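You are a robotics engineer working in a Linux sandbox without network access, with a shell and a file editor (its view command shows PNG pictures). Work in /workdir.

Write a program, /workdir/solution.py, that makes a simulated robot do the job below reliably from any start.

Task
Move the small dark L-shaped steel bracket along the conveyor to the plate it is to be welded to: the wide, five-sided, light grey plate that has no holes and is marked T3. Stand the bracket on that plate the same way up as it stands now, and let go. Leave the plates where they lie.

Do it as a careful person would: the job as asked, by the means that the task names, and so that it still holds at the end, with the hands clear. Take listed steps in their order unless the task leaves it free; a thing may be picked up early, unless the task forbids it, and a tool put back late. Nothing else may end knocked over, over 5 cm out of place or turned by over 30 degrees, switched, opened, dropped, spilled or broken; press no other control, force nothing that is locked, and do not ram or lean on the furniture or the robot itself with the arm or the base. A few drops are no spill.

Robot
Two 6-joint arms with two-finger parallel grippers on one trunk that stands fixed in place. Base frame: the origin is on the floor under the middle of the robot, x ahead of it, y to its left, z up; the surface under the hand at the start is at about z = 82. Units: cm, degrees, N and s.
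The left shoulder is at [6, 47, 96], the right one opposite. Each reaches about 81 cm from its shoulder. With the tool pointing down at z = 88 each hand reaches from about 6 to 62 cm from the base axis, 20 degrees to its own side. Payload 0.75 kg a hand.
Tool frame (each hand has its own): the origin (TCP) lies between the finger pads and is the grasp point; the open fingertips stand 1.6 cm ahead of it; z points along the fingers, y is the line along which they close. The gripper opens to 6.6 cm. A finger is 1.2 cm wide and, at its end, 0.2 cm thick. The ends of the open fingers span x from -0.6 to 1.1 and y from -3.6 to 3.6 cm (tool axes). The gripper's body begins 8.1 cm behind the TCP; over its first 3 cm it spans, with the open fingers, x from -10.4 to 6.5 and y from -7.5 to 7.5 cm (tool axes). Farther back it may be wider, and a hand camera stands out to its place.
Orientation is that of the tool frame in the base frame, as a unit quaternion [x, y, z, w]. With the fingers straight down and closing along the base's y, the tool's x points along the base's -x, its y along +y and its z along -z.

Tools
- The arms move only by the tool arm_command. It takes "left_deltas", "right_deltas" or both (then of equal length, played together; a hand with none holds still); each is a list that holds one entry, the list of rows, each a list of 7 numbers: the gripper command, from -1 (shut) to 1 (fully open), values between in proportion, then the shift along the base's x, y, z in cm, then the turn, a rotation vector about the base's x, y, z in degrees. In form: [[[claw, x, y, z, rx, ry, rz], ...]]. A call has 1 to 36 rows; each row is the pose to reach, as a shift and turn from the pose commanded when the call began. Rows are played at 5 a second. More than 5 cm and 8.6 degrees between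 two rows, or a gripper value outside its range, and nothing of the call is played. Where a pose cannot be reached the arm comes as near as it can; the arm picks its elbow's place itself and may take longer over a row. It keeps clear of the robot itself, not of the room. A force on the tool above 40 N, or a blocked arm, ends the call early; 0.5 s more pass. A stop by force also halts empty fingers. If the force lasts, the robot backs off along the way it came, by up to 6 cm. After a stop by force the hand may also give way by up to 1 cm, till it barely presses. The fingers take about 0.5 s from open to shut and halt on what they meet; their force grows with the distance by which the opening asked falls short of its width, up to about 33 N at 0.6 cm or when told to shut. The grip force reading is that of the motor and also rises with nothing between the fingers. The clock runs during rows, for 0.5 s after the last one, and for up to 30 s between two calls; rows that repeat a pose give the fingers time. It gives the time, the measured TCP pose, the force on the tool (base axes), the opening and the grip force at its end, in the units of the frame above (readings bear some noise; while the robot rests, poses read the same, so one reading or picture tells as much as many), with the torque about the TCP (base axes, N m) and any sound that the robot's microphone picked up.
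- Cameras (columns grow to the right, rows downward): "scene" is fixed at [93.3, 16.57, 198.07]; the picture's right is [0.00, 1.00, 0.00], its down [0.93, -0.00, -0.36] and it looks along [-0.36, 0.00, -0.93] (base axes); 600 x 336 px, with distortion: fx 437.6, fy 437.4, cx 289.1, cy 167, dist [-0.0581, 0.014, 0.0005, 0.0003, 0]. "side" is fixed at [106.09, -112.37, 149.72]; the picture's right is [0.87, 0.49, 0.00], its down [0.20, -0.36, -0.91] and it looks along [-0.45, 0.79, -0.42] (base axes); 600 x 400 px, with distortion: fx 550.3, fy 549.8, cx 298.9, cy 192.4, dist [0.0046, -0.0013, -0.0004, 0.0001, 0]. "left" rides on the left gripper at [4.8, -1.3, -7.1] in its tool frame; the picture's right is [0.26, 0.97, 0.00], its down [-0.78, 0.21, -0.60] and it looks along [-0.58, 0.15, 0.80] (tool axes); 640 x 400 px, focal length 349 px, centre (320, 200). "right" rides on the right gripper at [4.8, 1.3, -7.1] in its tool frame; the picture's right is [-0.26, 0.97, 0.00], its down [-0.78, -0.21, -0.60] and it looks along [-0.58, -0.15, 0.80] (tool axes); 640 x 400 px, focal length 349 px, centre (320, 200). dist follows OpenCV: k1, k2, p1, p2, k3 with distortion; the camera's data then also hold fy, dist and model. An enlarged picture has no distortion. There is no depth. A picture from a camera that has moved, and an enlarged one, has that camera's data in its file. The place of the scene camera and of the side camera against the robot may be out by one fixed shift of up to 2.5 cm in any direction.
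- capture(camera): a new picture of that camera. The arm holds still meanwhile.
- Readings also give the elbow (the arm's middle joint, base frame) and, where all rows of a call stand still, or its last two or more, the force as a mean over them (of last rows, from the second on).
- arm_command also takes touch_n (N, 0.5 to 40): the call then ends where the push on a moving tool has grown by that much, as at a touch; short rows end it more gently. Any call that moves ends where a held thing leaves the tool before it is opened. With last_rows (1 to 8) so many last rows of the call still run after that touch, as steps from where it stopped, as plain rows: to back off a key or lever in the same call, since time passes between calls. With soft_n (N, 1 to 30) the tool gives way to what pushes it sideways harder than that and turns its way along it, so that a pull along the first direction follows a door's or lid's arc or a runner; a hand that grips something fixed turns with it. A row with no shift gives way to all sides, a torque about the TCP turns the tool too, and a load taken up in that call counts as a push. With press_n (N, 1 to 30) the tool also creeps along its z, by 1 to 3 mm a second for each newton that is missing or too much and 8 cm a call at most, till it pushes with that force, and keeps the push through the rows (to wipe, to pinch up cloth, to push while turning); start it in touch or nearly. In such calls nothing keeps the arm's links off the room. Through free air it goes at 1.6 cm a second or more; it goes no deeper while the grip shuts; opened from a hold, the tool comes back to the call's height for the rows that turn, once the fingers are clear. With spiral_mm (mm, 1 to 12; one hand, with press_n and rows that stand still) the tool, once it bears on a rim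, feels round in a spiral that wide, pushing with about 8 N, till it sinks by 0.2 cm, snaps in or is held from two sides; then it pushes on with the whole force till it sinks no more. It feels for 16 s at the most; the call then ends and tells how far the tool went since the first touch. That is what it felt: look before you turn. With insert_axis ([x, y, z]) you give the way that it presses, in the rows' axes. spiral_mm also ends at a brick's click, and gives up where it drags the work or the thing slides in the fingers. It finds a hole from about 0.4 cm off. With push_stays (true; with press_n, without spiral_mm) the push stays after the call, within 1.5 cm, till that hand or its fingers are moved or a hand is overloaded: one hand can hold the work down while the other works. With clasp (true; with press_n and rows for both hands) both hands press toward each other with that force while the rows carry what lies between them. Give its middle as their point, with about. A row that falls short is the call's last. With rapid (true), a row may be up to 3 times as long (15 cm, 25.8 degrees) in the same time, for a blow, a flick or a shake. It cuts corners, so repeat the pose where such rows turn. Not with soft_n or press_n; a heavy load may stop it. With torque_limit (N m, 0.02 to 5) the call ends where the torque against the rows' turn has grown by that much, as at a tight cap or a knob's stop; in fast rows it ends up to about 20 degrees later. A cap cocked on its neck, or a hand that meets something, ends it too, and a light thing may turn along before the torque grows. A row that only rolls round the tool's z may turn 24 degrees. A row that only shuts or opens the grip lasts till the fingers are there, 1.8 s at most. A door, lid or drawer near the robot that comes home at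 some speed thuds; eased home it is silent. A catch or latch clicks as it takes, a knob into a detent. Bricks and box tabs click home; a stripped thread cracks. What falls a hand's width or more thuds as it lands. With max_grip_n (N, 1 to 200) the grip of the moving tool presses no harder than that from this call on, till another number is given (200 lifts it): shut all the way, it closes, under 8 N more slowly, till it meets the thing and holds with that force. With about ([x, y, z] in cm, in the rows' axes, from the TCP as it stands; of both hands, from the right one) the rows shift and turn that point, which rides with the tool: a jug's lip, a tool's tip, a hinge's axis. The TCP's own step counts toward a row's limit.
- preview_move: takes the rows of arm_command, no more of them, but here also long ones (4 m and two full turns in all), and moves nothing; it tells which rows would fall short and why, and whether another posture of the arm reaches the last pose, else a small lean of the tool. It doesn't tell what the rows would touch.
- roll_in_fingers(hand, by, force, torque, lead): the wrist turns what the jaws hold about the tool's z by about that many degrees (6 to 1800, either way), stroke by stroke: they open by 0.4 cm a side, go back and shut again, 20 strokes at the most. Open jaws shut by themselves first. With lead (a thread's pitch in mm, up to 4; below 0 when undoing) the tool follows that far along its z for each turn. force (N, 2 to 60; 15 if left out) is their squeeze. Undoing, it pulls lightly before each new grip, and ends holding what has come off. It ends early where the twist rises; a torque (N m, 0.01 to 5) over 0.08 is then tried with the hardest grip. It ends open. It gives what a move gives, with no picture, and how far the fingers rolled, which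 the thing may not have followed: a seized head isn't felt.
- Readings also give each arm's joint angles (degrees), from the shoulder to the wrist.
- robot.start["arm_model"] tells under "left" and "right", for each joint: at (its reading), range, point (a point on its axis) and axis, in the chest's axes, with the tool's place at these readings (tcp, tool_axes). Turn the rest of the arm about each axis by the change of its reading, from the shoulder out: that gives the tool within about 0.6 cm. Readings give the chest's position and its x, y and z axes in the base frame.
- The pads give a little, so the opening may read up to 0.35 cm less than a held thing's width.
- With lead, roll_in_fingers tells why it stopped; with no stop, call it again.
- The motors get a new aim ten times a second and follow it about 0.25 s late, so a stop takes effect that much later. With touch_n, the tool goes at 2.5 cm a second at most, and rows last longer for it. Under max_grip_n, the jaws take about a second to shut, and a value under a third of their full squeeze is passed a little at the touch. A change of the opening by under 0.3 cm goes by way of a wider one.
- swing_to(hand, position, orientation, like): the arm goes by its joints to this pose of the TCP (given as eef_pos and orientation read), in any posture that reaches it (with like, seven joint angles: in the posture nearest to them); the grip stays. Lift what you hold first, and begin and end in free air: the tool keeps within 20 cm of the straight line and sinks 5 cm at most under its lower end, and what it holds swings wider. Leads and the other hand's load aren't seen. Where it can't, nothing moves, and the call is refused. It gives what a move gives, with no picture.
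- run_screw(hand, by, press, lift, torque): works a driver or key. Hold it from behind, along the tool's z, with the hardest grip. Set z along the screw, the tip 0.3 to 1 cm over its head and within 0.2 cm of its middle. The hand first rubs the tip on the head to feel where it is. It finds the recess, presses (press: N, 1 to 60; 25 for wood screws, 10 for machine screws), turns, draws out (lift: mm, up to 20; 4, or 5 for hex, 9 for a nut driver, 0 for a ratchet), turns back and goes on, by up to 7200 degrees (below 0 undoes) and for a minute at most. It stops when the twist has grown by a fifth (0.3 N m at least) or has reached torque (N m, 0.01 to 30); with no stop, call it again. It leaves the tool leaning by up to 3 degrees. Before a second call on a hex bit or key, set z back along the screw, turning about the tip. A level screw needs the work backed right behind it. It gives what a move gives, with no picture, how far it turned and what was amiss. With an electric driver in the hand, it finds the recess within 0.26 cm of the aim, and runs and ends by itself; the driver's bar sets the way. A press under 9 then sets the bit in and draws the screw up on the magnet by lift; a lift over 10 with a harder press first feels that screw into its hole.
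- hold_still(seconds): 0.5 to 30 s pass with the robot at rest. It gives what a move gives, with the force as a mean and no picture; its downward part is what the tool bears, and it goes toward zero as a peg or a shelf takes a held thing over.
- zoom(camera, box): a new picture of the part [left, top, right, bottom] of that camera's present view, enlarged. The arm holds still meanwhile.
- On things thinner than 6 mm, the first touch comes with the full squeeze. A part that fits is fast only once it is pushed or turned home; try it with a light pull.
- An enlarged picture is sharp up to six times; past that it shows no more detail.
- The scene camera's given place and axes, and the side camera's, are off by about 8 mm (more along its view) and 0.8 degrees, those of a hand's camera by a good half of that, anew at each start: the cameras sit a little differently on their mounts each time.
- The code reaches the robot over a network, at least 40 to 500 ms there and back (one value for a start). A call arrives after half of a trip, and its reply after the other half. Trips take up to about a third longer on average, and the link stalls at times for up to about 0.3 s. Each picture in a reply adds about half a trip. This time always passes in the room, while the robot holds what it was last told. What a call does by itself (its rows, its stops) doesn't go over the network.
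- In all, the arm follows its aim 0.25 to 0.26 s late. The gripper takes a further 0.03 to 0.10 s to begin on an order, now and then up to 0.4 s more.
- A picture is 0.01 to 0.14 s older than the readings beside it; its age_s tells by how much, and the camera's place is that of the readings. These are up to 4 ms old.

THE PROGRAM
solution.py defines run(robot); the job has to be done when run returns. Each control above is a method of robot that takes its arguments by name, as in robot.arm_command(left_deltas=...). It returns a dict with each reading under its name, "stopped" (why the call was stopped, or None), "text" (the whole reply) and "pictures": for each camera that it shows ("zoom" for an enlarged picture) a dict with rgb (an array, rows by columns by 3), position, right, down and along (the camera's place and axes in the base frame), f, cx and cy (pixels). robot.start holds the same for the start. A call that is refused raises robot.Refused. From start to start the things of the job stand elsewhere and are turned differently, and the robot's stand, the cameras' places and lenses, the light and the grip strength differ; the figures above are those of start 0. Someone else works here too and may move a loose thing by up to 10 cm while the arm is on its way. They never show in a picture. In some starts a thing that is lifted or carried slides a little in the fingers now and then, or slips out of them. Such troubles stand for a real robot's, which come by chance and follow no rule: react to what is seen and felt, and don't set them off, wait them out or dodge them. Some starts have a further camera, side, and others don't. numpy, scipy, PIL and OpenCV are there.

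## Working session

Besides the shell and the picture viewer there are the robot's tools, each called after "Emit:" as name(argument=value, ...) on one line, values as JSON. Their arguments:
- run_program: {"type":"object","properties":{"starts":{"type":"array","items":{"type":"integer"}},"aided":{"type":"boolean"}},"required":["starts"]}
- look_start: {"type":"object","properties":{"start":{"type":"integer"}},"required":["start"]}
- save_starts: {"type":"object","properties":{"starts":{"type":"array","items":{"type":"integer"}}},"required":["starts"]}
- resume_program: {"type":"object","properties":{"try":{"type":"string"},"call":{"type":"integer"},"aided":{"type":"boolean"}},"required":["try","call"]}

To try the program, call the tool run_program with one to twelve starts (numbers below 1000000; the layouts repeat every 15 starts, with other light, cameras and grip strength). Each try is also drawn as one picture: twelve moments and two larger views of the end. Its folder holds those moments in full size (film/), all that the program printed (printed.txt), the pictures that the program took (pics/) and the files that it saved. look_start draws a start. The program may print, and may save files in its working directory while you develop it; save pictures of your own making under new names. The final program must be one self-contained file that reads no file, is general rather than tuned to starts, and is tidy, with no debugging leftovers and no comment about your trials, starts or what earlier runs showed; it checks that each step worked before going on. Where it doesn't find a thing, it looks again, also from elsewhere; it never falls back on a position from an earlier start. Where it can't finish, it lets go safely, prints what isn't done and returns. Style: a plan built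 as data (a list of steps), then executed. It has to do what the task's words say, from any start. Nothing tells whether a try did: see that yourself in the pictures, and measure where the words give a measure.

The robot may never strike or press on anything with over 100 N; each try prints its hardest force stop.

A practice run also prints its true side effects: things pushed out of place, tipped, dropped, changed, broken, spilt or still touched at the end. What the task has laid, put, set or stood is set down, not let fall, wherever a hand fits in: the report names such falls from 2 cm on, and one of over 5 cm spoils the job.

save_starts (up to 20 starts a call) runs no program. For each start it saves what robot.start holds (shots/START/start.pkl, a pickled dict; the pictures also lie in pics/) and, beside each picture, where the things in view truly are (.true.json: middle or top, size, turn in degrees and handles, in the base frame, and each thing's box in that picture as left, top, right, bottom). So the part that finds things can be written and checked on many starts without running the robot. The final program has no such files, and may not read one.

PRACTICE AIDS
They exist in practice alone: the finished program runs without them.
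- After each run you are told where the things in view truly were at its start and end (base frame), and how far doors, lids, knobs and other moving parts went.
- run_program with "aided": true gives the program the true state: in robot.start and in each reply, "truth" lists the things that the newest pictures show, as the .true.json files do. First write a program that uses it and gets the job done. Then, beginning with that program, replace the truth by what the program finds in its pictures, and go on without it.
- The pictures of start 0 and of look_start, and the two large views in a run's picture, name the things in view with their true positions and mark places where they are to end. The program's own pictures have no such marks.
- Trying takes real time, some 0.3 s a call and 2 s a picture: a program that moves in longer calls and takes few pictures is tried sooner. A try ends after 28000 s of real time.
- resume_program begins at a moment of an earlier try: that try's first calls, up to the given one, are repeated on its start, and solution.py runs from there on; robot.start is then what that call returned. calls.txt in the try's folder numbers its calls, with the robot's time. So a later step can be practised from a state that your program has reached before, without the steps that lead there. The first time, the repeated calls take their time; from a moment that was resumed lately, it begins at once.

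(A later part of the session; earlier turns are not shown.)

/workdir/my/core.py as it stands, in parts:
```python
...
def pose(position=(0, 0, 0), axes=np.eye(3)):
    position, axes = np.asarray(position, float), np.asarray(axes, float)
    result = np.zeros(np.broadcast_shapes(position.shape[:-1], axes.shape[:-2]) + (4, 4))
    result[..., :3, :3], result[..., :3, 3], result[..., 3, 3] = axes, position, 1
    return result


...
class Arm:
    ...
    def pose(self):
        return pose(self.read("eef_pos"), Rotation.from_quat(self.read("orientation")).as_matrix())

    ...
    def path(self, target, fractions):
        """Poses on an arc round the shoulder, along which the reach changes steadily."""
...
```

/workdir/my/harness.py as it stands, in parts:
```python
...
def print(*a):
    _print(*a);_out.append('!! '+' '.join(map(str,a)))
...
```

```bash
cd /workdir && sed -n 336,582p my/core.py
```

```text
                long_sides = sum(np.linalg.norm(a - b) * CELL > 4 for a, b in sides)
                if long_sides == 5 or (cut_off and long_sides == 4):
                    holes = cv2.connectedComponents(patch & (1 - light))[0]
                    found.append((holes, Plate(self.places(corners), [self.places(side) for side in sides])))
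            if found:
                return min(found, key=lambda item: item[0])[1]
        return None

    def room(self, plate, bracket, places):
        """Distance from each place to the plate, a rail, a slot or a loose tool."""
        blocked = ((self.coloured | (self.brightness < 0.55)) & self.seen).astype(np.uint8)
        cv2.circle(blocked, self.cells(bracket[None, :3, 3])[0].tolist(), round(LENGTH / CELL), 0, -1)
        blocked |= (self.coloured & (self.brightness > 1)).astype(np.uint8)
        blocked = cv2.morphologyEx(blocked, cv2.MORPH_OPEN, np.ones((4, 4), np.uint8))
        cv2.fillPoly(blocked, [self.cells(plate.outline())], 1)
        columns, rows = self.cells(places).T
        return CELL * cv2.distanceTransform(1 - blocked, cv2.DIST_L2, 5)[rows, columns]


def main_corners(polygon, tolerance):
    """Drop the corners of a convex polygon that hardly stand out."""
    while len(polygon) > 3:
        before, after = np.roll(polygon, 1, 0) - polygon, np.roll(polygon, -1, 0) - polygon
        areas = np.abs(before[:, 0] * after[:, 1] - before[:, 1] * after[:, 0])
        slight = areas < tolerance * np.linalg.norm(after - before, axis=1)
        if not slight.any():
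            break
        polygon = np.delete(polygon, np.where(slight, areas, np.inf).argmin(), 0)
    return polygon


class Plate:
    """The plate's outline as it was seen, about a frame in the middle of its top."""

    def __init__(self, corners, sides):
        moments = cv2.moments(corners.astype(np.float32))
        middle = np.array([moments["m10"], moments["m01"]]) / moments["m00"]
        self.frame = standing(*middle, BELT_Z + STEEL, 0)
        self.corners = np.pad(corners - middle, ((0, 0), (0, 1)))
        self.shape = Shape(np.pad(np.array(sides) - middle, ((0, 0), (0, 0), (0, 1))))

    def outline(self):
        return placed(self.frame, self.corners)[:, :2]

    def depth(self, points):
        """How far inside the outline the outermost of the points lies."""
        outline = self.outline().astype(np.float32)
        return min(cv2.pointPolygonTest(outline, (float(x), float(y)), True) for x, y, _ in points)

    def follow(self, view):
        """Find the outline again, partly hidden as it may be; tell whether it is seen."""
        stayed = self.shape.sweep(view, [self.frame], level_grid(1.2, 0.4), 0.25, 0.7)[0][0]
        guesses = [self.frame @ pose(axes=turn("z", yaw)) for yaw in range(-30, 31, 2)]
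        score, frame = self.shape.sweep(view, guesses, level_grid(24.4, 0.4), 0.25, 0.7)[0]
        if score > max(stayed + 0.15, 0.4):
            self.frame, stayed = frame, score
        return stayed > 0.4


# ---------------------------------------------------------------- arms

class Arm:
    """One arm. Its soft joints trail the command; `lag` is by how much."""

    def __init__(self, robot, name):
        self.robot, self.name, self.reading = robot, name, robot.start
        joints = np.array(robot.start["arm_model"][name]["point"]) + robot.start["chest position"]
        self.shoulder = joints[1]
        self.span = np.linalg.norm(joints[3] - joints[1]) + np.linalg.norm(joints[5] - joints[3])
        self.command, self.claw = self.pose, OPEN
        self.camera = np.linalg.inv(View(robot.start["pictures"][name]).from_base @ self.pose)
        outward = np.sign(self.shoulder[1])
        self.rest = pose((self.shoulder[0] + 24, self.shoulder[1] + 8 * outward, TRAVEL_Z + 2), POINTING_DOWN)

    def read(self, what):
        return self.reading[f"{self.name}_{what}"]

    @property
    def pose(self):
        return pose(self.read("eef_pos"), Rotation.from_quat(self.read("orientation")).as_matrix())

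    @property
    def lag(self):
        return difference(self.pose, self.command)

    @property
    def support(self):
        """The upward force on the tool."""
        return self.reading.get(f"{self.name}_mean force", self.read("contact_force"))[2]

    @property
    def holds(self):
        return self.claw == SHUT and self.read("gripper_width") > STEEL / 3

    def fingers(self):
        """Two wedges that enclose the fingers."""
        wedge = np.array([*product((-0.9, 0.9), (-0.3, 0.6), (2.0,)), *product((-2.2, 2.2), (-0.3, 3.6), (-4.5,))])
        wedge[:, 1] += self.read("gripper_width") / 2
        return [placed(self.pose, wedge * (1, side, 1)) for side in (-1, 1)]

    def wrist(self, tool):
        """The wrist's centre, from the shoulder."""
        return tool[..., :3, 3] - WRIST_TO_TCP * tool[..., :3, 2] - self.shoulder

    def roll(self, tool):
        return wrapped(heading(tool[..., :3, 1]) - 90 - heading(self.wrist(tool)))

    def upper_arm_slope(self, tool):
        wrist = self.wrist(tool)
        reach = np.linalg.norm(wrist)
        return np.arcsin(wrist[2] / reach) + np.arccos(min(reach / self.span, 1))

    def strain(self, tool):
        """How awkward tool poses are; infinite for those that cannot be taken."""
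        reach, roll = np.linalg.norm(self.wrist(tool), axis=-1), np.abs(self.roll(tool))
        possible = (reach < FULL_REACH) & (reach > 22) & (roll < MAX_ROLL)
        return np.where(possible, (reach - EASY_REACH).clip(0) ** 2 + (roll / 40) ** 2, np.inf)

    def path(self, target, fractions):
        """Poses on an arc round the shoulder, along which the reach changes steadily."""
        ends = []
        for tool in (self.pose, target):
            wrist, roll = self.wrist(tool), self.roll(tool)
            tilt = spin_vector(turn("z", -heading(wrist) - roll) @ tool[:3, :3] @ POINTING_DOWN)
            ends.append(np.r_[heading(wrist), np.hypot(*wrist[:2]), wrist[2], roll, tilt])
        poses = []
        for fraction in fractions:
            bearing, radius, height, roll, *tilt = ends[0] + fraction * (ends[1] - ends[0])
            axes = turn("z", bearing + roll) @ spin(tilt) @ POINTING_DOWN
            wrist = self.shoulder + turn("z", bearing) @ (radius, 0, height)
            poses.append(pose(wrist + WRIST_TO_TCP * axes[:, 2], axes))
        return poses

    def move(self, target, lag=np.zeros(6), pace=2.5):
        """Go smoothly to the target, `pace` cm a row, expecting to trail by `lag`."""
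        outline = self.path(target, np.linspace(0, 1, 9))
        legs = np.array([difference(b, a) for a, b in zip(outline, outline[1:])])
        rows = 8 * max(np.linalg.norm(legs[:, :3], axis=1).max() / pace, np.linalg.norm(legs[:, 3:], axis=1).max() / 5)
        count = max(2, int(np.ceil(rows)))
        fractions = (1 - np.cos(np.linspace(0, np.pi, count + 1)[1:])) / 2
        change = lag - self.lag
        lead = int(np.ceil(max(np.linalg.norm(change[:3]) / 2, np.linalg.norm(change[3:]) / 4)))
        commands = [displaced(self.pose, -self.lag - change * (k + 1) / lead) for k in range(lead)]
        commands += [displaced(tool, -lag) for tool in self.path(target, fractions)]
        self.play(commands + commands[-1:] * 2)

    def nudge(self, height):
        self.move(raised(self.pose, height), self.lag, pace=1.0)

    def grip(self, claw):
        self.claw = claw
        self.play([self.command] * 3)

    def play(self, commands):
        for first in range(0, len(commands), 36):
            batch = commands[first:first + 36]
            rows = [[self.claw, *difference(command, self.command).tolist()] for command in batch]
            self.reading = self.robot.arm_command(**{f"{self.name}_deltas": [rows]})
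            self.command = self.pose if self.reading["stopped"] else batch[-1]
            if self.reading["stopped"]:
                raise Setback(self.reading["stopped"])


def pinch(flip, tilt, lean):
    """The tool in the bracket's frame. It may tilt freely in the plane of the upright
    leg; a lean out of that plane tips the bracket by as much once the fingers shut."""
    return pose(PINCH, turn("y", lean) @ turn("x", tilt) @ turn("z", flip) @ POINTING_DOWN)


STYLES = np.array(list(product((-90, 90), range(-50, 51, 10), (0, -5, 5, -10, 10, -20, 20, -30, 30, -40, 40))))
PINCHES = np.array([pinch(*style) for style in STYLES])
HOLDS = np.array([pinch(flip, tilt, 0) for flip, tilt, _ in STYLES])
STYLE_COSTS = np.where(placed(PINCHES, BODY_CORNERS)[..., 2].min(1) > 2.5,
                       (STYLES[:, 1] / 10) ** 2 + (STYLES[:, 2] / 2) ** 2, np.inf)


def pick_costs(arm, brackets):
    """The cost of each style of pinch, for each pose of the bracket."""
    return arm.strain(raised(brackets[..., None, :, :] @ PINCHES, CLEARANCE)) + STYLE_COSTS


def transfer_costs(arm, bracket, goals):
    """The cost of taking the bracket to each goal (rows) with each style (columns)."""
    return pick_costs(arm, bracket) + arm.strain(raised(goals[:, None] @ HOLDS, CLEARANCE))


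# ---------------------------------------------------------------- the job

Step = namedtuple("Step", "what action arguments", defaults=((),))
Transfer = namedtuple("Transfer", "cost style goal")


class Job:
    """What is known of the scene, and the steps that a plan is made of."""

    def __init__(self, robot):
        self.robot = robot
        self.arms = {name: Arm(robot, name) for name in ("left", "right")}
        self.belt = self.plate = None
        self.bracket = None        # as the survey saw it, or where it was set down
        self.lettering_down = None  # which way up it stood when first seen
        self.sighted = None        # as the working hand sees it, with that arm's errors
        self.transfer = None
        self.in_hand = None        # the bracket in the tool's frame
        self.hold_match = 0.0      # how well that fitted the hand's last picture
        self.free_support = 0.0    # what joint friction reads as force on the way down
        self.lift_lag = np.zeros(6)

    # Looking.

    def look(self, camera, box=None):
        if box is None:
            picture = self.robot.capture(camera=camera)["pictures"][camera]
        else:
            picture = self.robot.zoom(camera=camera, box=box)["pictures"]["zoom"]
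        return View(picture, self.arms[camera].fingers() if camera in self.arms else ())

    def lookouts(self):
        """Views of the belt, as (camera, view): from the fixed cameras, then from the hands."""
        for camera in ("scene", "side"):
            if camera in self.robot.start["pictures"]:
                yield camera, self.look(camera)
        for arm in self.arms.values():
            for bearing in np.sign(arm.shoulder[1]) * np.array([-5, -20, -35, -50]):
                around = turn("z", bearing)
                arm.move(pose(arm.shoulder + around @ (32, 0, 20), around @ POINTING_DOWN))
                yield arm.name, self.look(arm.name)
            arm.move(arm.rest)

    def surface_z(self, place):
        return BELT_Z + (STEEL if self.plate.depth([place]) > 0 else 0)

    def clear_hands(self):
        for arm in self.arms.values():
            if np.linalg.norm(difference(arm.pose, arm.rest)[:3]) < 5:
                continue
            if arm.pose[2, 3] < TRAVEL_Z - 5:
                inward = -4 * turn("z", heading(arm.wrist(arm.pose)))[:, 0]
                arm.move(raised(shifted(arm.pose, inward), TRAVEL_Z - 2 - arm.pose[2, 3]))
            arm.move(arm.rest, pace=3.0)
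            if np.linalg.norm(difference(arm.pose, arm.rest)[:3]) > 8:
                raise Setback(f"the {arm.name} hand did not get clear")

    def find_plate(self):
        for _, view in self.lookouts():
            if self.plate and self.plate.follow(view):
                return
```

```bash
cd /workdir && cat runs/006_start7/out.txt | cut -c1-200; echo; cat runs/006_start10/out.txt | cut -c1-200 | head -90
```

```text
move the hands clear
l t=5 n=22 [30.3 55. 106.4] lag=[0.3 -0. 0.4 -1.1 0.2 -0.1] Fz=3.5 w=6.63
r t=10 n=21 [30.2 -55.2 106.1] lag=[0.2 -0.2 0.1 0.9 0.7 -0.] Fz=4.9 w=6.62
find the plate
find the bracket
bracket_from_afar 0.62 [72.3 18.2 85.1] y-179 t1 true ([39.5, 20.9, 85.0], -159.0, 0)
bracket_from_afar 0.63 [72. 64.9 85.] y180 t1 true ([39.5, 20.9, 85.0], -159.0, 0)
bracket_from_afar 0.68 [72.4 6.8 84.9] y-180 t0 true ([39.5, 20.9, 85.0], -159.0, 0)
bracket_from_afar 0.94 [39.4 22.1 84.7] y-158 t1 true ([39.5, 20.9, 85.0], -159.0, 0)
move the hands clear
look at the bracket from the left hand
CHOICE 23.2 [90 -10 0] [42. 4. 85.] y-30 t0
l t=19 n=17 [36.8 25.6 99.3] lag=[-0.2 0.2 0.4 -0.9 1.3 0.5] Fz=-2.9 w=6.63
l t=21 n=7 [37. 25.5 96.7] lag=[0. 0.1 0.9 -1.2 1.1 0.1] Fz=5.9 w=6.63
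bracket_from_hand 0.83 [38.6 19.3 86.] y-158 t5 true ([39.5, 20.9, 85.0], -159.0, 0)
straddle its upright leg
l t=24 n=8 [39.4 24.3 93.2] lag=[-0.3 0.3 0.5 -1. 1. 0.1] Fz=-2.0 w=6.63
bracket_from_near 0.87 [38.8 19.6 85.8] y-158 t6 true ([39.5, 20.9, 85.0], -159.0, 0)
l t=27 n=9 [41. 20.9 89.3] lag=[-0.3 0.3 0.6 -0.8 1.5 0.1] Fz=1.1 w=6.63
bracket_from_near 0.90 [39. 19.9 85.5] y-158 t5 true ([39.5, 20.9, 85.0], -159.0, 0)
l t=29 n=8 [41.3 21.1 86.7] lag=[-0.2 0.1 0.8 -1.1 1. 0.1] Fz=5.7 w=6.63
l t=31 n=4 [41.5 21.1 85.8] lag=[-0.2 0.2 0.8 -1. 1.1 0.2] Fz=5.2 w=6.63
bracket_from_near 0.88 [39.2 20.3 85.4] y-158 t6 true ([39.5, 20.9, 85.0], -159.0, 0)
grip it
l t=33 n=3 [41.5 21.2 85.7] lag=[-0.2 0.3 0.7 -0.9 1.2 0.3] Fz=5.2 w=0.56
lift it
l t=35 n=7 [41.4 21.3 88.5] lag=[-0.4 0.4 -0.9 0.1 2.5 0.4] Fz=-9.4 w=0.56
l t=36 n=4 [41.6 21.2 88.6] lag=[-0.6 0.6 -1.8 0.8 4. 0.3] Fz=-10.5 w=0.56
HOLD 0.95 tcp [-2.9 0.1 3.4] [38.8 20.2 88.2] y-158 t1 gap 2.7 true ([39.4, 20.7, 87.8], -157.0, 6)
carry it
l t=40 n=12 [39.3 15.6 89.8] lag=[-0.1 0.4 -0. -0.4 0.5 0.1] Fz=-1.6 w=0.56
HOLD 0.96 tcp [-2.8 0.3 3.3] [37.9 13.1 89.5] y-115 t1 gap 4.0 true ([38.2, 13.5, 88.6], -113.0, 5)
l t=43 n=11 [38.6 9.5 89.4] lag=[-0.3 0.6 -0. 0.6 -0. -0.1] Fz=-4.0 w=0.56
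HOLD 0.96 tcp [-2.7 0.3 3.2] [39.1 6.8 89.1] y-73 t1 gap 3.6 true ([39.4, 7.0, 88.1], -71.0, 6)
l t=46 n=11 [39.4 3.5 88.8] lag=[-0.3 0.7 -0.4 1.6 0.2 0.1] Fz=-3.6 w=0.56
HOLD 0.93 tcp [-2.6 0.2 3.3] [41.6 2. 88.5] y-30 t1 gap 3.0 true ([41.8, 2.0, 87.6], -27.0, 6)
see that the plate has not moved
set the bracket down
l t=49 n=6 [39.4 3.8 87.2] lag=[-0.1 0.3 -0.3 1.3 -0.3 0.4] Fz=1.1 w=0.56
l t=50 n=4 [39.3 3.8 86.9] lag=[-0.1 0.3 -0.1 1.3 -0.3 0.4] Fz=1.3 w=0.56
l t=52 n=4 [39.4 3.8 86.6] lag=[-0. 0.4 0.1 1.1 -0.6 0.4] Fz=5.8 w=0.56
l t=53 n=4 [39.4 3.8 86.4] lag=[-0. 0.4 0.4 1. -0.8 0.4] Fz=6.1 w=0.56
l t=55 n=4 [39.5 3.8 86.2] lag=[0. 0.3 0.8 0.8 -0.9 0.5] Fz=12.5 w=0.56
l t=56 n=4 [39.5 3.8 86.2] lag=[0. 0.3 0.4 0.8 -0.9 0.5] Fz=7.6 w=0.56
let go
RELEASE true ([41.9, 2.3, 85.1], -27.0, 1) goal [42. 4. 85.] y-30 t0
l t=58 n=3 [39.4 3.9 86.1] lag=[-0.1 0.4 0.3 0.9 -0.7 0.4] Fz=4.4 w=3.24
l t=60 n=10 [39.3 4.3 93.6] lag=[-0.3 0.2 -2.2 2.7 0.9 0.1] Fz=-7.8 w=6.57
move the hands clear
l t=62 n=8 [36.9 7.3 100.3] lag=[0.2 -0.1 -1.7 2.7 0.8 -0.2] Fz=-6.9 w=6.57
l t=68 n=26 [30.4 55.1 106.4] lag=[0.4 0.1 0.4 -1.5 0.2 0.1] Fz=3.5 w=6.57
find the plate
find the bracket
bracket_from_afar 0.96 [42. 3.5 84.9] y-27 t1 true ([42.0, 2.3, 85.0], -27.0, 0)
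move the hands clear
look at the bracket from the right hand
CHOICE 10.1 [90 30 0] [56.1 -28.2 85.6] y-50 t0
r t=76 n=27 [37.3 -3.7 96.7] lag=[-0.1 -0.5 -0.1 -0.1 1.3 0.1] Fz=-2.4 w=6.62
r t=78 n=6 [37.4 -3.3 94.2] lag=[-0. -0.1 0.4 0.4 1. 0.3] Fz=6.3 w=6.62
bracket_from_hand 0.94 [42.2 2.6 85.2] y-26 t2 true ([42.0, 2.3, 85.0], -27.0, 0)
straddle its upright leg
r t=80 n=7 [38.1 0.2 92.5] lag=[0.1 0.1 0.4 0.4 0.9 0.2] Fz=6.3 w=6.62
bracket_from_near 0.97 [42.1 2.8 85.1] y-27 t3 true ([42.0, 2.3, 85.0], -27.0, 0)
r t=83 n=9 [39.3 3.4 87.8] lag=[-0.4 -0.6 -0.3 -0.4 1.6 0.6] Fz=1.9 w=6.62
bracket_from_near 0.93 [41.8 2.8 85.2] y-26 t3 true ([42.0, 2.3, 85.0], -27.0, 0)
r t=85 n=6 [39.2 3.6 85.8] lag=[-0.2 -0.3 0.2 0.1 1.1 0.6] Fz=5.1 w=6.62
bracket_from_near 0.88 [41.7 2.8 85.1] y-26 t3 true ([42.0, 2.3, 85.0], -27.0, 0)
grip it
r t=87 n=3 [39.2 3.8 85.8] lag=[-0.2 -0.2 0.2 0.3 0.8 0.5] Fz=6.1 w=0.57
lift it
r t=89 n=7 [38.5 3. 86.3] lag=[-0.6 -0.9 -3.2 -2.5 2.3 0.9] Fz=-11.3 w=0.57
r t=91 n=6 [39.3 3.8 88.8] lag=[-0.4 -0.8 -4. -3. 3.5 0.5] Fz=-14.1 w=0.57
HOLD 0.95 tcp [-2.9 -0.4 3.8] [42.1 2.9 87.8] y-26 t2 gap 2.6 true ([42.2, 2.3, 87.8], -28.0, 4)
carry it
r t=93 n=7 [43.9 -1.2 90.3] lag=[-0.5 -0.3 -3.2 -2.1 3. 0.7] Fz=-6.9 w=0.57
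HOLD 0.95 tcp [-2.9 -0.3 4.] [46.6 -2.4 89.4] y-30 t1 gap 4.2 true ([46.6, -2.9, 89.4], -32.0, 3)
r t=96 n=7 [47.8 -7.4 89.9] lag=[-0.5 -0.3 -3.1 -1.6 3.2 0.8] Fz=-6.9 w=0.57
HOLD 0.90 tcp [-3. -0.4 3.9] [50.4 -8.8 88.9] y-36 t1 gap 3.7 true ([50.4, -9.2, 89.0], -37.0, 4)
r t=98 n=7 [50.7 -13.6 89.9] lag=[-0.5 -0.2 -2.9 -1.3 3.6 0.7] Fz=-6.8 w=0.57
HOLD 0.92 tcp [-3. -0.4 3.9] [53.1 -15.3 88.9] y-41 t1 gap 3.7 true ([53.1, -15.6, 89.0], -42.0, 4)
r t=100 n=7 [52.7 -20.2 90.2] lag=[-0.5 -0.2 -2.4 -0.9 3.6 0.9] Fz=-6.9 w=0.57
HOLD 0.91 tcp [-2.9 -0.3 3.9] [55. -22.1 89.2] y-45 t1 gap 4.0 true ([55.0, -22.3, 89.3], -46.0, 3)
r t=103 n=7 [53.8 -26.8 89.9] lag=[-0.5 -0.1 -2.2 -0.4 3.5 0.8] Fz=-7.8 w=0.57
HOLD 0.91 tcp [-2.9 -0.3 3.9] [56. -28.8 89.] y-50 t0 gap 3.8 true ([56.0, -29.0, 89.0], -52.0, 4)
see that the plate has not moved
set the bracket down
r t=105 n=7 [53.5 -26.8 87.8] lag=[-0.3 -0.1 -0. 0.6 1. 0.7] Fz=2.6 w=0.57
r t=107 n=4 [53.5 -26.8 87.4] lag=[-0.3 -0.1 0. 0.6 0.9 0.7] Fz=2.8 w=0.57
r t=108 n=4 [53.5 -26.8 86.9] lag=[-0.4 -0.1 0.1 0.7 1. 0.7] Fz=2.7 w=0.57
r t=110 n=4 [53.6 -26.8 86.7] lag=[-0.3 -0.1 0.3 0.7 0.6 0.8] Fz=4.6 w=0.57
r t=111 n=4 [53.6 -26.8 86.5] lag=[-0.2 -0.1 0.7 0.7 0.3 0.5] Fz=7.3 w=0.57
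r t=113 n=4 [53.8 -26.7 86.3] lag=[-0. -0. 0.9 0.8 -0.2 0.8] Fz=10.5 w=0.59
r t=114 n=4 [53.8 -26.7 86.3] lag=[-0. -0. 0.5 0.6 -0.3 0.9] Fz=3.9 w=0.59
let go
RELEASE true ([56.0, -28.9, 85.6], -52.0, 1) goal [56.1 -28.2 85.6] y-50 t0
r t=116 n=3 [53.8 -26.7 86.2] lag=[-0.1 -0. 0.4 1. 0.2 0.6] Fz=3.0 w=3.29
r t=118 n=10 [51.7 -28.5 93.8] lag=[-0.4 0. -1.8 0.1 2.8 0.8] Fz=-8.7 w=6.63
move the hands clear
r t=120 n=7 [47.6 -29.7 100.7] lag=[-0.3 0. -1.3 0.2 2.4 0.6] Fz=-8.4 w=6.63
r t=124 n=15 [30.2 -55.2 106.1] lag=[0.2 -0.2 0.1 1.3 0.2 0.1] Fz=4.0 w=6.63
find the plate
find the bracket
bracket_from_afar 0.98 [56.2 -27.4 85.5] y-51 t1 true ([56.0, -28.9, 85.6], -52.0, 0)
move the hands clear
check that the bracket stands on the plate
!! Done: the bracket stands on the plate and the hands are clear.

move the hands clear
l t=2 n=8 [30.5 55.2 105.9] lag=[0.5 0.2 -0.1 0. 0.2 -0.2] Fz=3.5 w=6.60
r t=6 n=19 [30.3 -55.1 106.2] lag=[0.3 -0.1 0.2 1.1 0.2 0.] Fz=4.3 w=6.59
find the plate
find the bracket
bracket_from_afar 0.98 [54.9 11.6 84.8] y-17 t1 true ([54.6, 11.7, 85.0], -17.0, 0)
move the hands clear
look at the bracket from the left hand
CHOICE 31.6 [-90 -20 -5] [42. 0. 85.] y0 t0
l t=16 n=25 [50.9 17.6 97.8] lag=[-0.3 0.3 -0.1 -0.2 0.8 0.1] Fz=-2.6 w=6.60
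l t=17 n=6 [51.2 17.4 95.3] lag=[-0. 0.2 0.4 -0.7 0.2 -0.6] Fz=6.4 w=6.60
bracket_from_hand 0.91 [54. 13.4 85.1] y-21 t4 true ([54.6, 11.7, 85.0], -17.0, 0)
straddle its upright leg
l t=20 n=8 [52.8 18.2 92.5] lag=[-0.2 0.1 -0.1 -0.3 0.7 0.2] Fz=-3.1 w=6.60
bracket_from_near 0.41 [54.5 15.2 85.5] y-13 t3 true ([53.2, 6.0, 85.0], -15.0, 0)
!! Setback: could not straddle its upright leg: the bracket is no longer under the hand
move the hands clear
l t=22 n=8 [49.2 19.9 99.9] lag=[0. -0. -2.1 0.5 2.4 -0.2] Fz=-7.6 w=6.60
l t=28 n=27 [30.4 55.1 106.] lag=[0.4 0.1 0. 0.1 0. -0.5] Fz=4.2 w=6.60
find the plate
find the bracket
bracket_from_afar 0.50 [49.8 7. 84.8] y165 t1 true ([53.2, 6.0, 85.0], -15.0, 0)
bracket_from_afar 0.61 [72.4 21.6 85.] y-179 t0 true ([53.2, 6.0, 85.0], -15.0, 0)
bracket_from_afar 0.98 [53.4 6. 84.7] y-15 t1 true ([53.2, 6.0, 85.0], -15.0, 0)
move the hands clear
look at the bracket from the right hand
CHOICE 42.5 [90 50 0] [55.7 -24.1 85.6] y-50 t0
r t=39 n=29 [48.4 -3.2 94.5] lag=[-0.2 -0.5 -0.2 -0. 1.4 0.5] Fz=0.1 w=6.59
r t=40 n=6 [48.5 -2.8 91.9] lag=[-0.1 -0.1 0.2 0.4 1.1 0.5] Fz=5.6 w=6.59
bracket_from_hand 0.93 [53. 5.4 84.1] y-11 t3 true ([53.2, 6.0, 85.0], -15.0, 0)
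straddle its upright leg
r t=43 n=8 [49.1 1.8 91.] lag=[-0.4 -0.3 -0.3 -0.1 1.4 0.8] Fz=2.4 w=6.59
bracket_from_near 0.86 [53.4 6.2 84.4] y-11 t3 true ([53.2, 6.0, 85.0], -15.0, 0)
r t=46 n=9 [50.4 6.3 87.] lag=[-0.3 -0.5 -0.5 0. 1.4 0.9] Fz=2.5 w=6.59
bracket_from_near 0.87 [53.5 6. 84.6] y-11 t2 true ([53.2, 6.0, 85.0], -15.0, 0)
r t=48 n=6 [50.5 6.4 85.2] lag=[-0.3 -0.1 0.1 0.1 0.8 1.1] Fz=4.9 w=6.59
bracket_from_near 0.84 [53.5 6. 84.6] y-11 t3 true ([53.2, 6.0, 85.0], -15.0, 0)
grip it
r t=49 n=3 [50.6 6.3 85.1] lag=[-0.3 -0.2 -0.1 0.3 0.6 1.1] Fz=5.2 w=0.59
lift it
r t=52 n=7 [50.3 5.6 85.8] lag=[-0.6 -0.5 -2.9 -1.4 2.7 0.9] Fz=-6.8 w=0.59
r t=53 n=6 [50.9 5.9 86.7] lag=[-0.6 -0.8 -5. -2.8 4.1 0.9] Fz=-11.8 w=0.59
HOLD 0.90 tcp [-2.8 -0.2 3.6] [53.6 5.6 86.] y-10 t3 gap 1.2 true ([53.4, 5.6, 86.5], -15.0, 5)
r t=55 n=5 [50.8 5.8 86.3] lag=[0. 0. 0. 0. 0. 0.] Fz=-2.1 w=0.59 stopped in row 3 (right hand): the force on the tool passed its limit at 40 N (the readings are from after the stop); the commanded po
!! Setback: could not lift it: stopped in row 3 (right hand): the force on the tool passed its limit at 40 N (the readings are from after the stop); the commanded pose is now the measured one
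r t=56 n=5 [50.9 5.8 86.3] lag=[0. -0.1 -0.5 -0.7 0.4 -0.1] Fz=-3.1 w=0.59
r t=58 n=4 [51. 5.8 86.3] lag=[0.1 -0.1 -0. -0.3 0. -0.3] Fz=-0.7 w=0.59
r t=59 n=4 [51.1 5.8 86.3] lag=[0.2 -0. 0.5 -0.1 -0.3 -0.2] Fz=1.0 w=0.59
r t=60 n=4 [51. 5.8 85.7] lag=[0.2 -0. 0.4 -0.1 -0.2 -0.2] Fz=0.7 w=0.59
r t=62 n=4 [51.1 5.9 85.5] lag=[0.2 0. 0.7 -0. -0.4 -0.1] Fz=2.1 w=0.59
r t=63 n=4 [51.1 6. 85.4] lag=[0.3 0.1 1.1 0.4 -1. 0.] Fz=3.5 w=0.59
r t=64 n=4 [51.2 6. 85.3] lag=[0.3 0.1 1.5 0.5 -1.2 0.1] Fz=5.8 w=0.59
r t=66 n=4 [51.2 6.1 85.3] lag=[0.4 0.2 1.9 0.8 -1.6 0.1] Fz=6.9 w=0.59
r t=67 n=4 [51.3 6.1 85.2] lag=[0.4 0.3 2.3 1.1 -1.9 0.2] Fz=8.7 w=0.60
r t=68 n=4 [51.3 6.2 85.1] lag=[0.4 0.3 1.9 1.1 -1.9 0.2] Fz=6.6 w=0.60
r t=70 n=3 [51.2 6.1 84.5] lag=[0.3 0.2 1.3 0.6 -0.8 0.] Fz=3.7 w=6.59
r t=73 n=12 [50.4 1.1 93.6] lag=[0.2 0.4 -1.2 -0.4 1. -0.] Fz=-2.9 w=6.59
move the hands clear
r t=75 n=7 [48. -0.7 101.5] lag=[0.8 0.7 -0.5 0.1 0.2 0.1] Fz=0.1 w=6.59
r t=81 n=28 [30.8 -54.7 107.7] lag=[0.8 0.3 1.7 -0.6 -0.9 1.] Fz=3.2 w=6.59
find the plate
find the bracket
bracket_from_afar 0.98 [54. 5.8 84.7] y-16 t1 true ([53.8, 5.8, 85.0], -16.0, 0)
move the hands clear
look at the bracket from the right hand
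CHOICE 44.1 [90 50 0] [55.7 -24.1 85.6] y-50 t0
r t=88 n=28 [49.4 -2.8 96.2] lag=[0.4 -0. 1.4 0.4 -0.8 0.2] Fz=-2.9 w=6.59
r t=90 n=8 [49.5 -2.7 93.7] lag=[0.5 0.1 1.9 0.8 -1.3 0.5] Fz=6.0 w=6.59
bracket_from_hand 0.89 [53.7 5.1 84.1] y-13 t3 true ([53.8, 5.8, 85.0], -16.0, 0)
straddle its upright leg
r t=93 n=8 [50.3 2. 92.7] lag=[0.2 0.3 1.3 0.4 -0.6 -0.1] Fz=0.8 w=6.59
bracket_from_near 0.89 [54. 5.8 84.3] y-13 t1 true ([53.8, 5.8, 85.0], -16.0, 0)
r t=95 n=9 [51.6 6.4 88.4] lag=[0.2 -0.1 1.1 0.3 -0.6 -0.1] Fz=3.0 w=6.59
bracket_from_near 0.82 [54.2 5.6 84.6] y-12 t2 true ([53.8, 5.8, 85.0], -16.0, 0)
r t=98 n=8 [51.8 6.4 86.6] lag=[0.3 0.2 1.5 0.7 -1.1 0.1] Fz=4.7 w=6.59
r t=99 n=4 [51.5 6.3 85.4] lag=[0.3 0.3 1.8 1.3 -1.1 0.4] Fz=4.9 w=6.59
bracket_from_near 0.78 [54.8 5.3 84.6] y-24 t2 true ([53.8, 5.8, 85.0], -16.0, 0)
grip it
r t=101 n=3 [51.4 6.3 85.1] lag=[0.2 0.2 1.5 1. -1. 0.] Fz=3.9 w=0.56
lift it
r t=103 n=7 [52.2 5.9 85.5] lag=[-0.1 -0.3 -3.4 -2.6 1.9 -0.2] Fz=-13.3 w=0.56
r t=104 n=6 [52.1 6. 85.7] lag=[0. 0. 0. 0. 0. 0.] Fz=-0.6 w=0.56 stopped in row 4 (right hand): the force on the tool passed its limit at 40 N (the readings are from after the stop); the commanded po
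!! Setback: could not lift it: stopped in row 4 (right hand): the force on the tool passed its limit at 40 N (the readings are from after the stop); the commanded pose is now the measured one
r t=106 n=5 [52.1 6. 85.5] lag=[-0.1 -0.1 -0.6 -0.5 0.3 0.3] Fz=-2.9 w=0.56
r t=107 n=4 [52.1 6. 85.5] lag=[-0.1 -0.1 -0.1 -0.4 0.5 0.4] Fz=0.5 w=0.56
r t=109 n=4 [52.2 6. 85.4] lag=[0. -0.1 0.2 -0.2 -0.5 0.2] Fz=1.9 w=0.56
r t=110 n=4 [52.2 6.1 85.4] lag=[0. -0. 0.7 0.1 -0.6 0.3] Fz=3.6 w=0.56
r t=112 n=4 [52.3 6.1 85.3] lag=[0.1 0.1 1.1 0.2 -1. 0.3] Fz=6.0 w=0.56
r t=113 n=4 [52.3 6.2 85.2] lag=[0.2 0.1 1.6 0.4 -1.3 0.3] Fz=8.0 w=0.56
r t=114 n=4 [52.4 6.3 85.1] lag=[0.2 0.2 1.9 0.7 -1.8 0.4] Fz=9.1 w=0.57
```

```bash
cd /workdir && export OMP_NUM_THREADS=1 OPENBLAS_NUM_THREADS=1 && cat > my/f1.py <<'E'
import pickle,sys,glob,numpy as np
sys.path.insert(0,'my')
from core import *
start,log=pickle.load(open(sys.argv[1]+'/calls.pkl','rb'))
a,b=int(sys.argv[2]),int(sys.argv[3])
for i,(st,n,k,r) in enumerate(log):
    if n!='arm_command' or not a<=r['clock']<=b: continue
    h='left' if 'left_deltas' in k else 'right'
    P=pose(r[h+'_eef_pos'],Rotation.from_quat(r[h+'_orientation']).as_matrix())
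    sh=np.array(start['arm_model'][h]['point'][1])+start['chest position']
    w=P[:3,3]-20*P[:3,2]-sh
    print(st[:10],h[0],'%.0f'%r['clock'],'reach %.1f'%np.linalg.norm(w),'F',r[h+'_contact_force'],'T',r[h+'_wrist_torque'],'J',r[h+'_joint angles'],'STOP' if r['stopped'] else '')
E
python3 my/f1.py runs/006_start10 40 62; python3 my/f1.py runs/006_start7 80 116; python3 - <<'E'
import pickle
start,log=pickle.load(open('/workdir/runs/006_start10/calls.pkl','rb'))
print(start['arm_model']['right'])
for st,n,k,r in log:
    if r.get('stopped'): print(k); print(r['text']); break
E
```

```text
look at th r 40 reach 53.2 F [3.7, 1.9, 5.1] T [-0.21, 0.38, 0.07] J [42.8, 36.3, 0.0, 68.3, 13.9, 47.0, -42.0] 
straddle i r 43 reach 53.8 F [-12.7, -10.2, 2.7] T [-0.22, 0.22, 0.29] J [40.3, 42.4, 0.0, 66.1, 45.2, 41.0, -66.1] 
straddle i r 46 reach 57.1 F [-19.3, -17.6, 3.7] T [-0.02, 0.2, 0.14] J [42.7, 55.1, 0.0, 50.4, 42.9, 41.5, -62.5] 
straddle i r 48 reach 56.8 F [4.3, 3.5, 3.8] T [-0.22, 0.22, 0.33] J [42.6, 56.5, 0.0, 51.7, 46.6, 38.7, -66.6] 
grip it r 49 reach 56.8 F [5.2, 4.7, 5.9] T [-0.51, 0.06, 0.24] J [42.6, 56.5, 0.0, 52.1, 47.1, 38.3, -67.4] 
lift it r 52 reach 57.3 F [-12.2, -10.6, -6.2] T [0.22, -0.14, -0.32] J [41.6, 56.7, 0.0, 49.1, 44.8, 45.1, -61.0] 
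lift it r 53 reach 57.6 F [1.4, 0.5, -11.9] T [0.02, 0.32, 0.15] J [41.8, 56.7, 0.0, 47.4, 42.8, 44.7, -59.1] 
lift it r 55 reach 57.4 F [-20.5, -17.5, -2.1] T [0.24, -0.04, -0.26] J [41.8, 56.6, 0.0, 48.2, 42.9, 44.0, -59.4] STOP
lift it r 56 reach 57.4 F [-0.9, -2.2, -2.1] T [-0.05, 0.41, 0.24] J [41.8, 56.6, 0.0, 48.2, 42.5, 43.9, -59.0] 
lift it r 58 reach 57.4 F [8.9, 6.8, -0.9] T [-0.27, 0.28, 0.28] J [41.8, 56.6, 0.0, 48.4, 42.8, 43.3, -59.5] 
lift it r 59 reach 57.4 F [1.9, 0.6, 0.9] T [-0.26, 0.3, 0.3] J [41.8, 56.6, 0.0, 48.4, 43.1, 43.0, -59.9] 
lift it r 60 reach 57.4 F [-2.3, -2.5, 1.3] T [-0.26, 0.28, 0.33] J [41.8, 57.2, 0.0, 48.5, 43.4, 42.7, -60.4] 
lift it r 62 reach 57.4 F [-7.9, -7.5, 2.2] T [-0.24, 0.18, 0.29] J [41.8, 57.4, 0.0, 48.5, 43.9, 42.4, -61.2] 
straddle i r 80 reach 48.8 F [3.0, 2.5, 6.1] T [-0.37, 0.21, 0.08] J [54.1, 26.7, 0.0, 83.6, 7.4, 39.4, -15.1] 
straddle i r 83 reach 51.0 F [-9.7, -15.5, 1.8] T [-0.28, 0.28, 0.07] J [55.6, 36.5, 0.0, 76.3, 5.0, 36.9, -12.1] 
straddle i r 85 reach 51.0 F [1.0, -2.1, 4.7] T [-0.28, 0.33, 0.05] J [55.7, 38.5, 0.0, 76.5, 5.3, 34.9, -13.0] 
grip it r 87 reach 51.0 F [2.5, 5.8, 7.8] T [-0.65, 0.24, -0.01] J [55.9, 38.6, 0.0, 76.5, 5.1, 34.5, -12.8] 
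lift it r 89 reach 51.4 F [-1.9, -0.8, -12.0] T [0.31, -0.39, 0.02] J [54.8, 38.1, 0.0, 75.2, 9.6, 40.8, -15.8] 
lift it r 91 reach 52.1 F [-0.3, -1.3, -14.6] T [0.33, -0.17, -0.05] J [54.9, 37.3, 0.0, 72.3, 8.6, 42.0, -13.8] 
carry it r 93 reach 51.0 F [14.4, 17.3, -7.5] T [-0.12, 0.29, 0.04] J [48.7, 33.3, 0.0, 76.5, 7.7, 41.4, -15.2] 
carry it r 96 reach 49.6 F [18.1, 16.4, -7.2] T [-0.17, 0.44, 0.03] J [40.9, 30.9, 0.0, 81.3, 11.2, 40.5, -20.2] 
carry it r 98 reach 47.9 F [18.5, 13.5, -6.8] T [-0.27, 0.39, 0.14] J [33.9, 27.8, 0.0, 86.5, 12.9, 39.2, -23.9] 
carry it r 100 reach 46.3 F [20.0, 9.5, -6.3] T [-0.04, 0.45, 0.09] J [26.5, 24.3, 0.0, 91.6, 14.5, 37.9, -28.3] 
carry it r 103 reach 44.7 F [18.5, 7.1, -8.2] T [0.07, 0.11, -0.02] J [19.1, 21.8, 0.0, 96.1, 16.7, 37.2, -32.2] 
set the br r 105 reach 44.1 F [3.3, 0.2, 2.5] T [-0.16, 0.45, 0.18] J [18.6, 23.5, 0.0, 98.0, 20.3, 34.7, -36.1] 
set the br r 107 reach 43.9 F [2.5, 1.3, 3.4] T [-0.11, 0.4, 0.16] J [18.6, 24.0, 0.0, 98.2, 20.8, 33.9, -36.7] 
set the br r 108 reach 43.8 F [3.6, 1.3, 2.6] T [-0.08, 0.43, 0.19] J [18.6, 24.3, 0.0, 98.7, 21.3, 33.3, -37.3] 
set the br r 110 reach 43.7 F [1.8, 1.7, 4.9] T [-0.34, 0.43, 0.15] J [18.6, 24.6, 0.0, 98.8, 21.7, 32.5, -37.9] 
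set the br r 111 reach 43.6 F [-2.8, -0.7, 6.5] T [-0.38, 0.32, 0.1] J [18.6, 24.8, 0.0, 98.9, 21.6, 32.0, -37.7] 
set the br r 113 reach 43.7 F [3.8, 2.2, 9.3] T [-0.45, 0.24, 0.08] J [18.6, 25.2, 0.0, 99.0, 22.3, 31.1, -38.7] 
set the br r 114 reach 43.7 F [-2.7, -0.9, 3.6] T [-0.07, -0.61, -0.12] J [18.7, 25.2, 0.0, 99.0, 22.1, 31.0, -38.7] 
let go r 116 reach 43.7 F [1.5, 1.1, 4.3] T [-0.05, -0.4, -0.07] J [18.6, 25.2, 0.0, 99.0, 22.7, 31.2, -38.7] 
{'at': [50.26, 7.65, 0.0, 76.17, -0.06, 96.73, 50.06], 'range': [[-175.0, 175.0], [-104.0, 70.0], [0.0, 0.0], [2.0, 178.0], [-175.0, 175.0], [-105.0, 126.0], [-175.0, 175.0]], 'point': [[6.0, -47.0, -4.81], [6.0, -47.0, 0.0], [6.0, -47.0, 0.0], [12.33, -39.39, 28.94], [25.04, -24.1, 31.1], [31.39, -16.46, 32.17], [31.34, -16.54, 21.7]], 'axis': [[0.0, 0.0, 1.0], [-0.769, 0.6393, 0.0], [0.0, 0.0, 0.0], [-0.769, 0.6393, 0.0], [0.6356, 0.7645, 0.1077], [-0.7689, 0.6394, -0.0011], [-0.0053, -0.008, -1.0]], 'slides': [False, False, False, False, False, False, False], 'tcp': [31.29, -16.62, 12.2], 'tool_axes': [[-1.0, -0.0025, 0.0045], [-0.0026, 1.0, -0.008], [-0.0045, -0.008, -1.0]]}
{'right_deltas': [[[-1.0, -0.03564710573600394, -0.023801501102570732, 0.5118129651397965, 0.3881099259300194, -0.5932395905475117, -0.009747340270838198], [-1.0, -0.11075691164723622, -0.0740034093657238, 1.5422003679894232, 1.1669352063669998, -1.7780333464101459, -0.02901357822671689], [-1.0, -0.15026371328606558, -0.10044191514469336, 2.060735289410786, 1.557648770749581, -2.3695854990846548, -0.038533756869154105], [-1.0, -0.15026371328606558, -0.10044191514469336, 2.060735289410786, 1.557648770749581, -2.3695854990846548, -0.038533756869154105], [-1.0, -0.15026371328606558, -0.10044191514469336, 2.060735289410786, 1.557648770749581, -2.3695854990846548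, -0.038533756869154105]]]}
clock: 54.6
left_eef_pos: [30.15, 55.01, 106.02]
left_orientation: [0.003, 1.0, 0.001, -0.001]
left_contact_force: [-2.9, -1.1, -1.6]
left_wrist_torque: [0.16, -0.17, -0.01]
left_gripper_width: 6.6
left_finger_force: 0.0
left_joint angles: [-18.3, -19.7, 0.0, 110.2, -0.1, 89.6, -18.6]
left_elbow: [1.8, 45.43, 126.2]
right_eef_pos: [50.81, 5.81, 86.34]
right_orientation: [-0.575, 0.712, 0.274, 0.296]
right_contact_force: [-20.5, -17.5, -2.1]
right_wrist_torque: [0.24, -0.04, -0.26]
right_gripper_width: 0.59
right_finger_force: 33.2
right_joint angles: [41.8, 56.6, 0.0, 48.2, 42.9, 44.0, -59.4]
right_elbow: [27.01, -28.08, 107.38]
right joints allow a turn about the tool's z of: [230.0, -110.0]
chest position: [0.02, -0.02, 95.99]
chest axes: [[1.0, 0.0, -0.0001], [0.0, 1.0, 0.0], [0.0001, 0.0, 1.0]]
stops so far: 1, the hardest at 40 N
stopped in row 3 (right hand): the force on the tool passed its limit at 40 N (the readings are from after the stop); the commanded pose is now the measured one
```

```bash
cd /workdir && python3 - <<'E'
import json,glob
for s in range(20):
    f=glob.glob(f'shots/{s}/pics/*scene*.true.json')[0]
    t=json.load(open(f))
    t=t if isinstance(t,list) else t.get('things',t)
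    b=[x for x in t if x['name']=='angle cleat'][0]
    import pickle
    st=pickle.load(open(f'shots/{s}/start.pkl','rb'))
    print(s,b['centre'],b['yaw'],[ (x['name'],x.get('centre',x.get('top'))) for x in t if 'gusset' in x['name'] or 'T3' in x['name']],st['chest position'],list(st['pictures']))
print([x['name'] for x in t])
E
```

```text
0 [56.0, 7.6, 85.0] 38.0 [] [-0.01, 0.0, 96.0] ['scene', 'right', 'left', 'side']
1 [39.3, 20.7, 85.0] 70.0 [] [-0.01, -0.0, 96.0] ['scene', 'right', 'left', 'side']
2 [55.2, 4.4, 85.0] 8.0 [] [-0.01, -0.0, 96.01] ['scene', 'right', 'left', 'side']
3 [42.3, 19.4, 85.0] 23.0 [] [0.02, -0.01, 96.0] ['scene', 'right', 'left', 'side']
4 [36.8, 21.1, 85.0] -56.0 [] [0.0, 0.0, 95.99] ['scene', 'right', 'left', 'side']
5 [37.5, 15.5, 85.0] -80.0 [] [-0.01, 0.01, 96.0] ['scene', 'right', 'left', 'side']
6 [58.7, 28.4, 85.0] 59.0 [] [-0.01, 0.01, 95.99] ['scene', 'right', 'left', 'side']
7 [39.5, 20.9, 85.0] -159.0 [] [-0.01, 0.01, 96.02] ['scene', 'right', 'left', 'side']
8 [45.2, 33.6, 85.0] 37.0 [] [-0.01, 0.0, 96.0] ['scene', 'right', 'left', 'side']
9 [36.9, 14.3, 85.0] -49.0 [] [-0.01, 0.0, 96.0] ['scene', 'right', 'left', 'side']
10 [54.6, 11.7, 85.0] -17.0 [] [0.01, -0.02, 95.99] ['scene', 'right', 'left', 'side']
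11 [51.6, 22.0, 85.0] -35.0 [] [-0.0, -0.02, 96.0] ['scene', 'right', 'left', 'side']
12 [48.0, 33.0, 85.0] -41.0 [] [-0.0, 0.01, 96.0] ['scene', 'right', 'left', 'side']
13 [35.4, 26.9, 85.0] -113.0 [] [-0.01, -0.01, 96.0] ['scene', 'right', 'left', 'side']
14 [39.5, 16.8, 85.0] -46.0 [] [-0.01, -0.0, 96.01] ['scene', 'right', 'left', 'side']
15 [56.0, 7.6, 85.0] 38.0 [] [-0.01, -0.03, 96.0] ['scene', 'right', 'left', 'side']
16 [39.3, 20.7, 85.0] 70.0 [] [-0.0, -0.01, 96.01] ['scene', 'right', 'left', 'side']
17 [55.2, 4.4, 85.0] 8.0 [] [0.01, 0.01, 96.0] ['scene', 'right', 'left', 'side']
18 [42.3, 19.4, 85.0] 23.0 [] [-0.01, -0.01, 95.99] ['scene', 'right', 'left', 'side']
19 [36.8, 21.1, 85.0] -56.0 [] [0.01, 0.0, 95.99] ['scene', 'right', 'left', 'side']
['angle cleat', 'corner tab plate']
```

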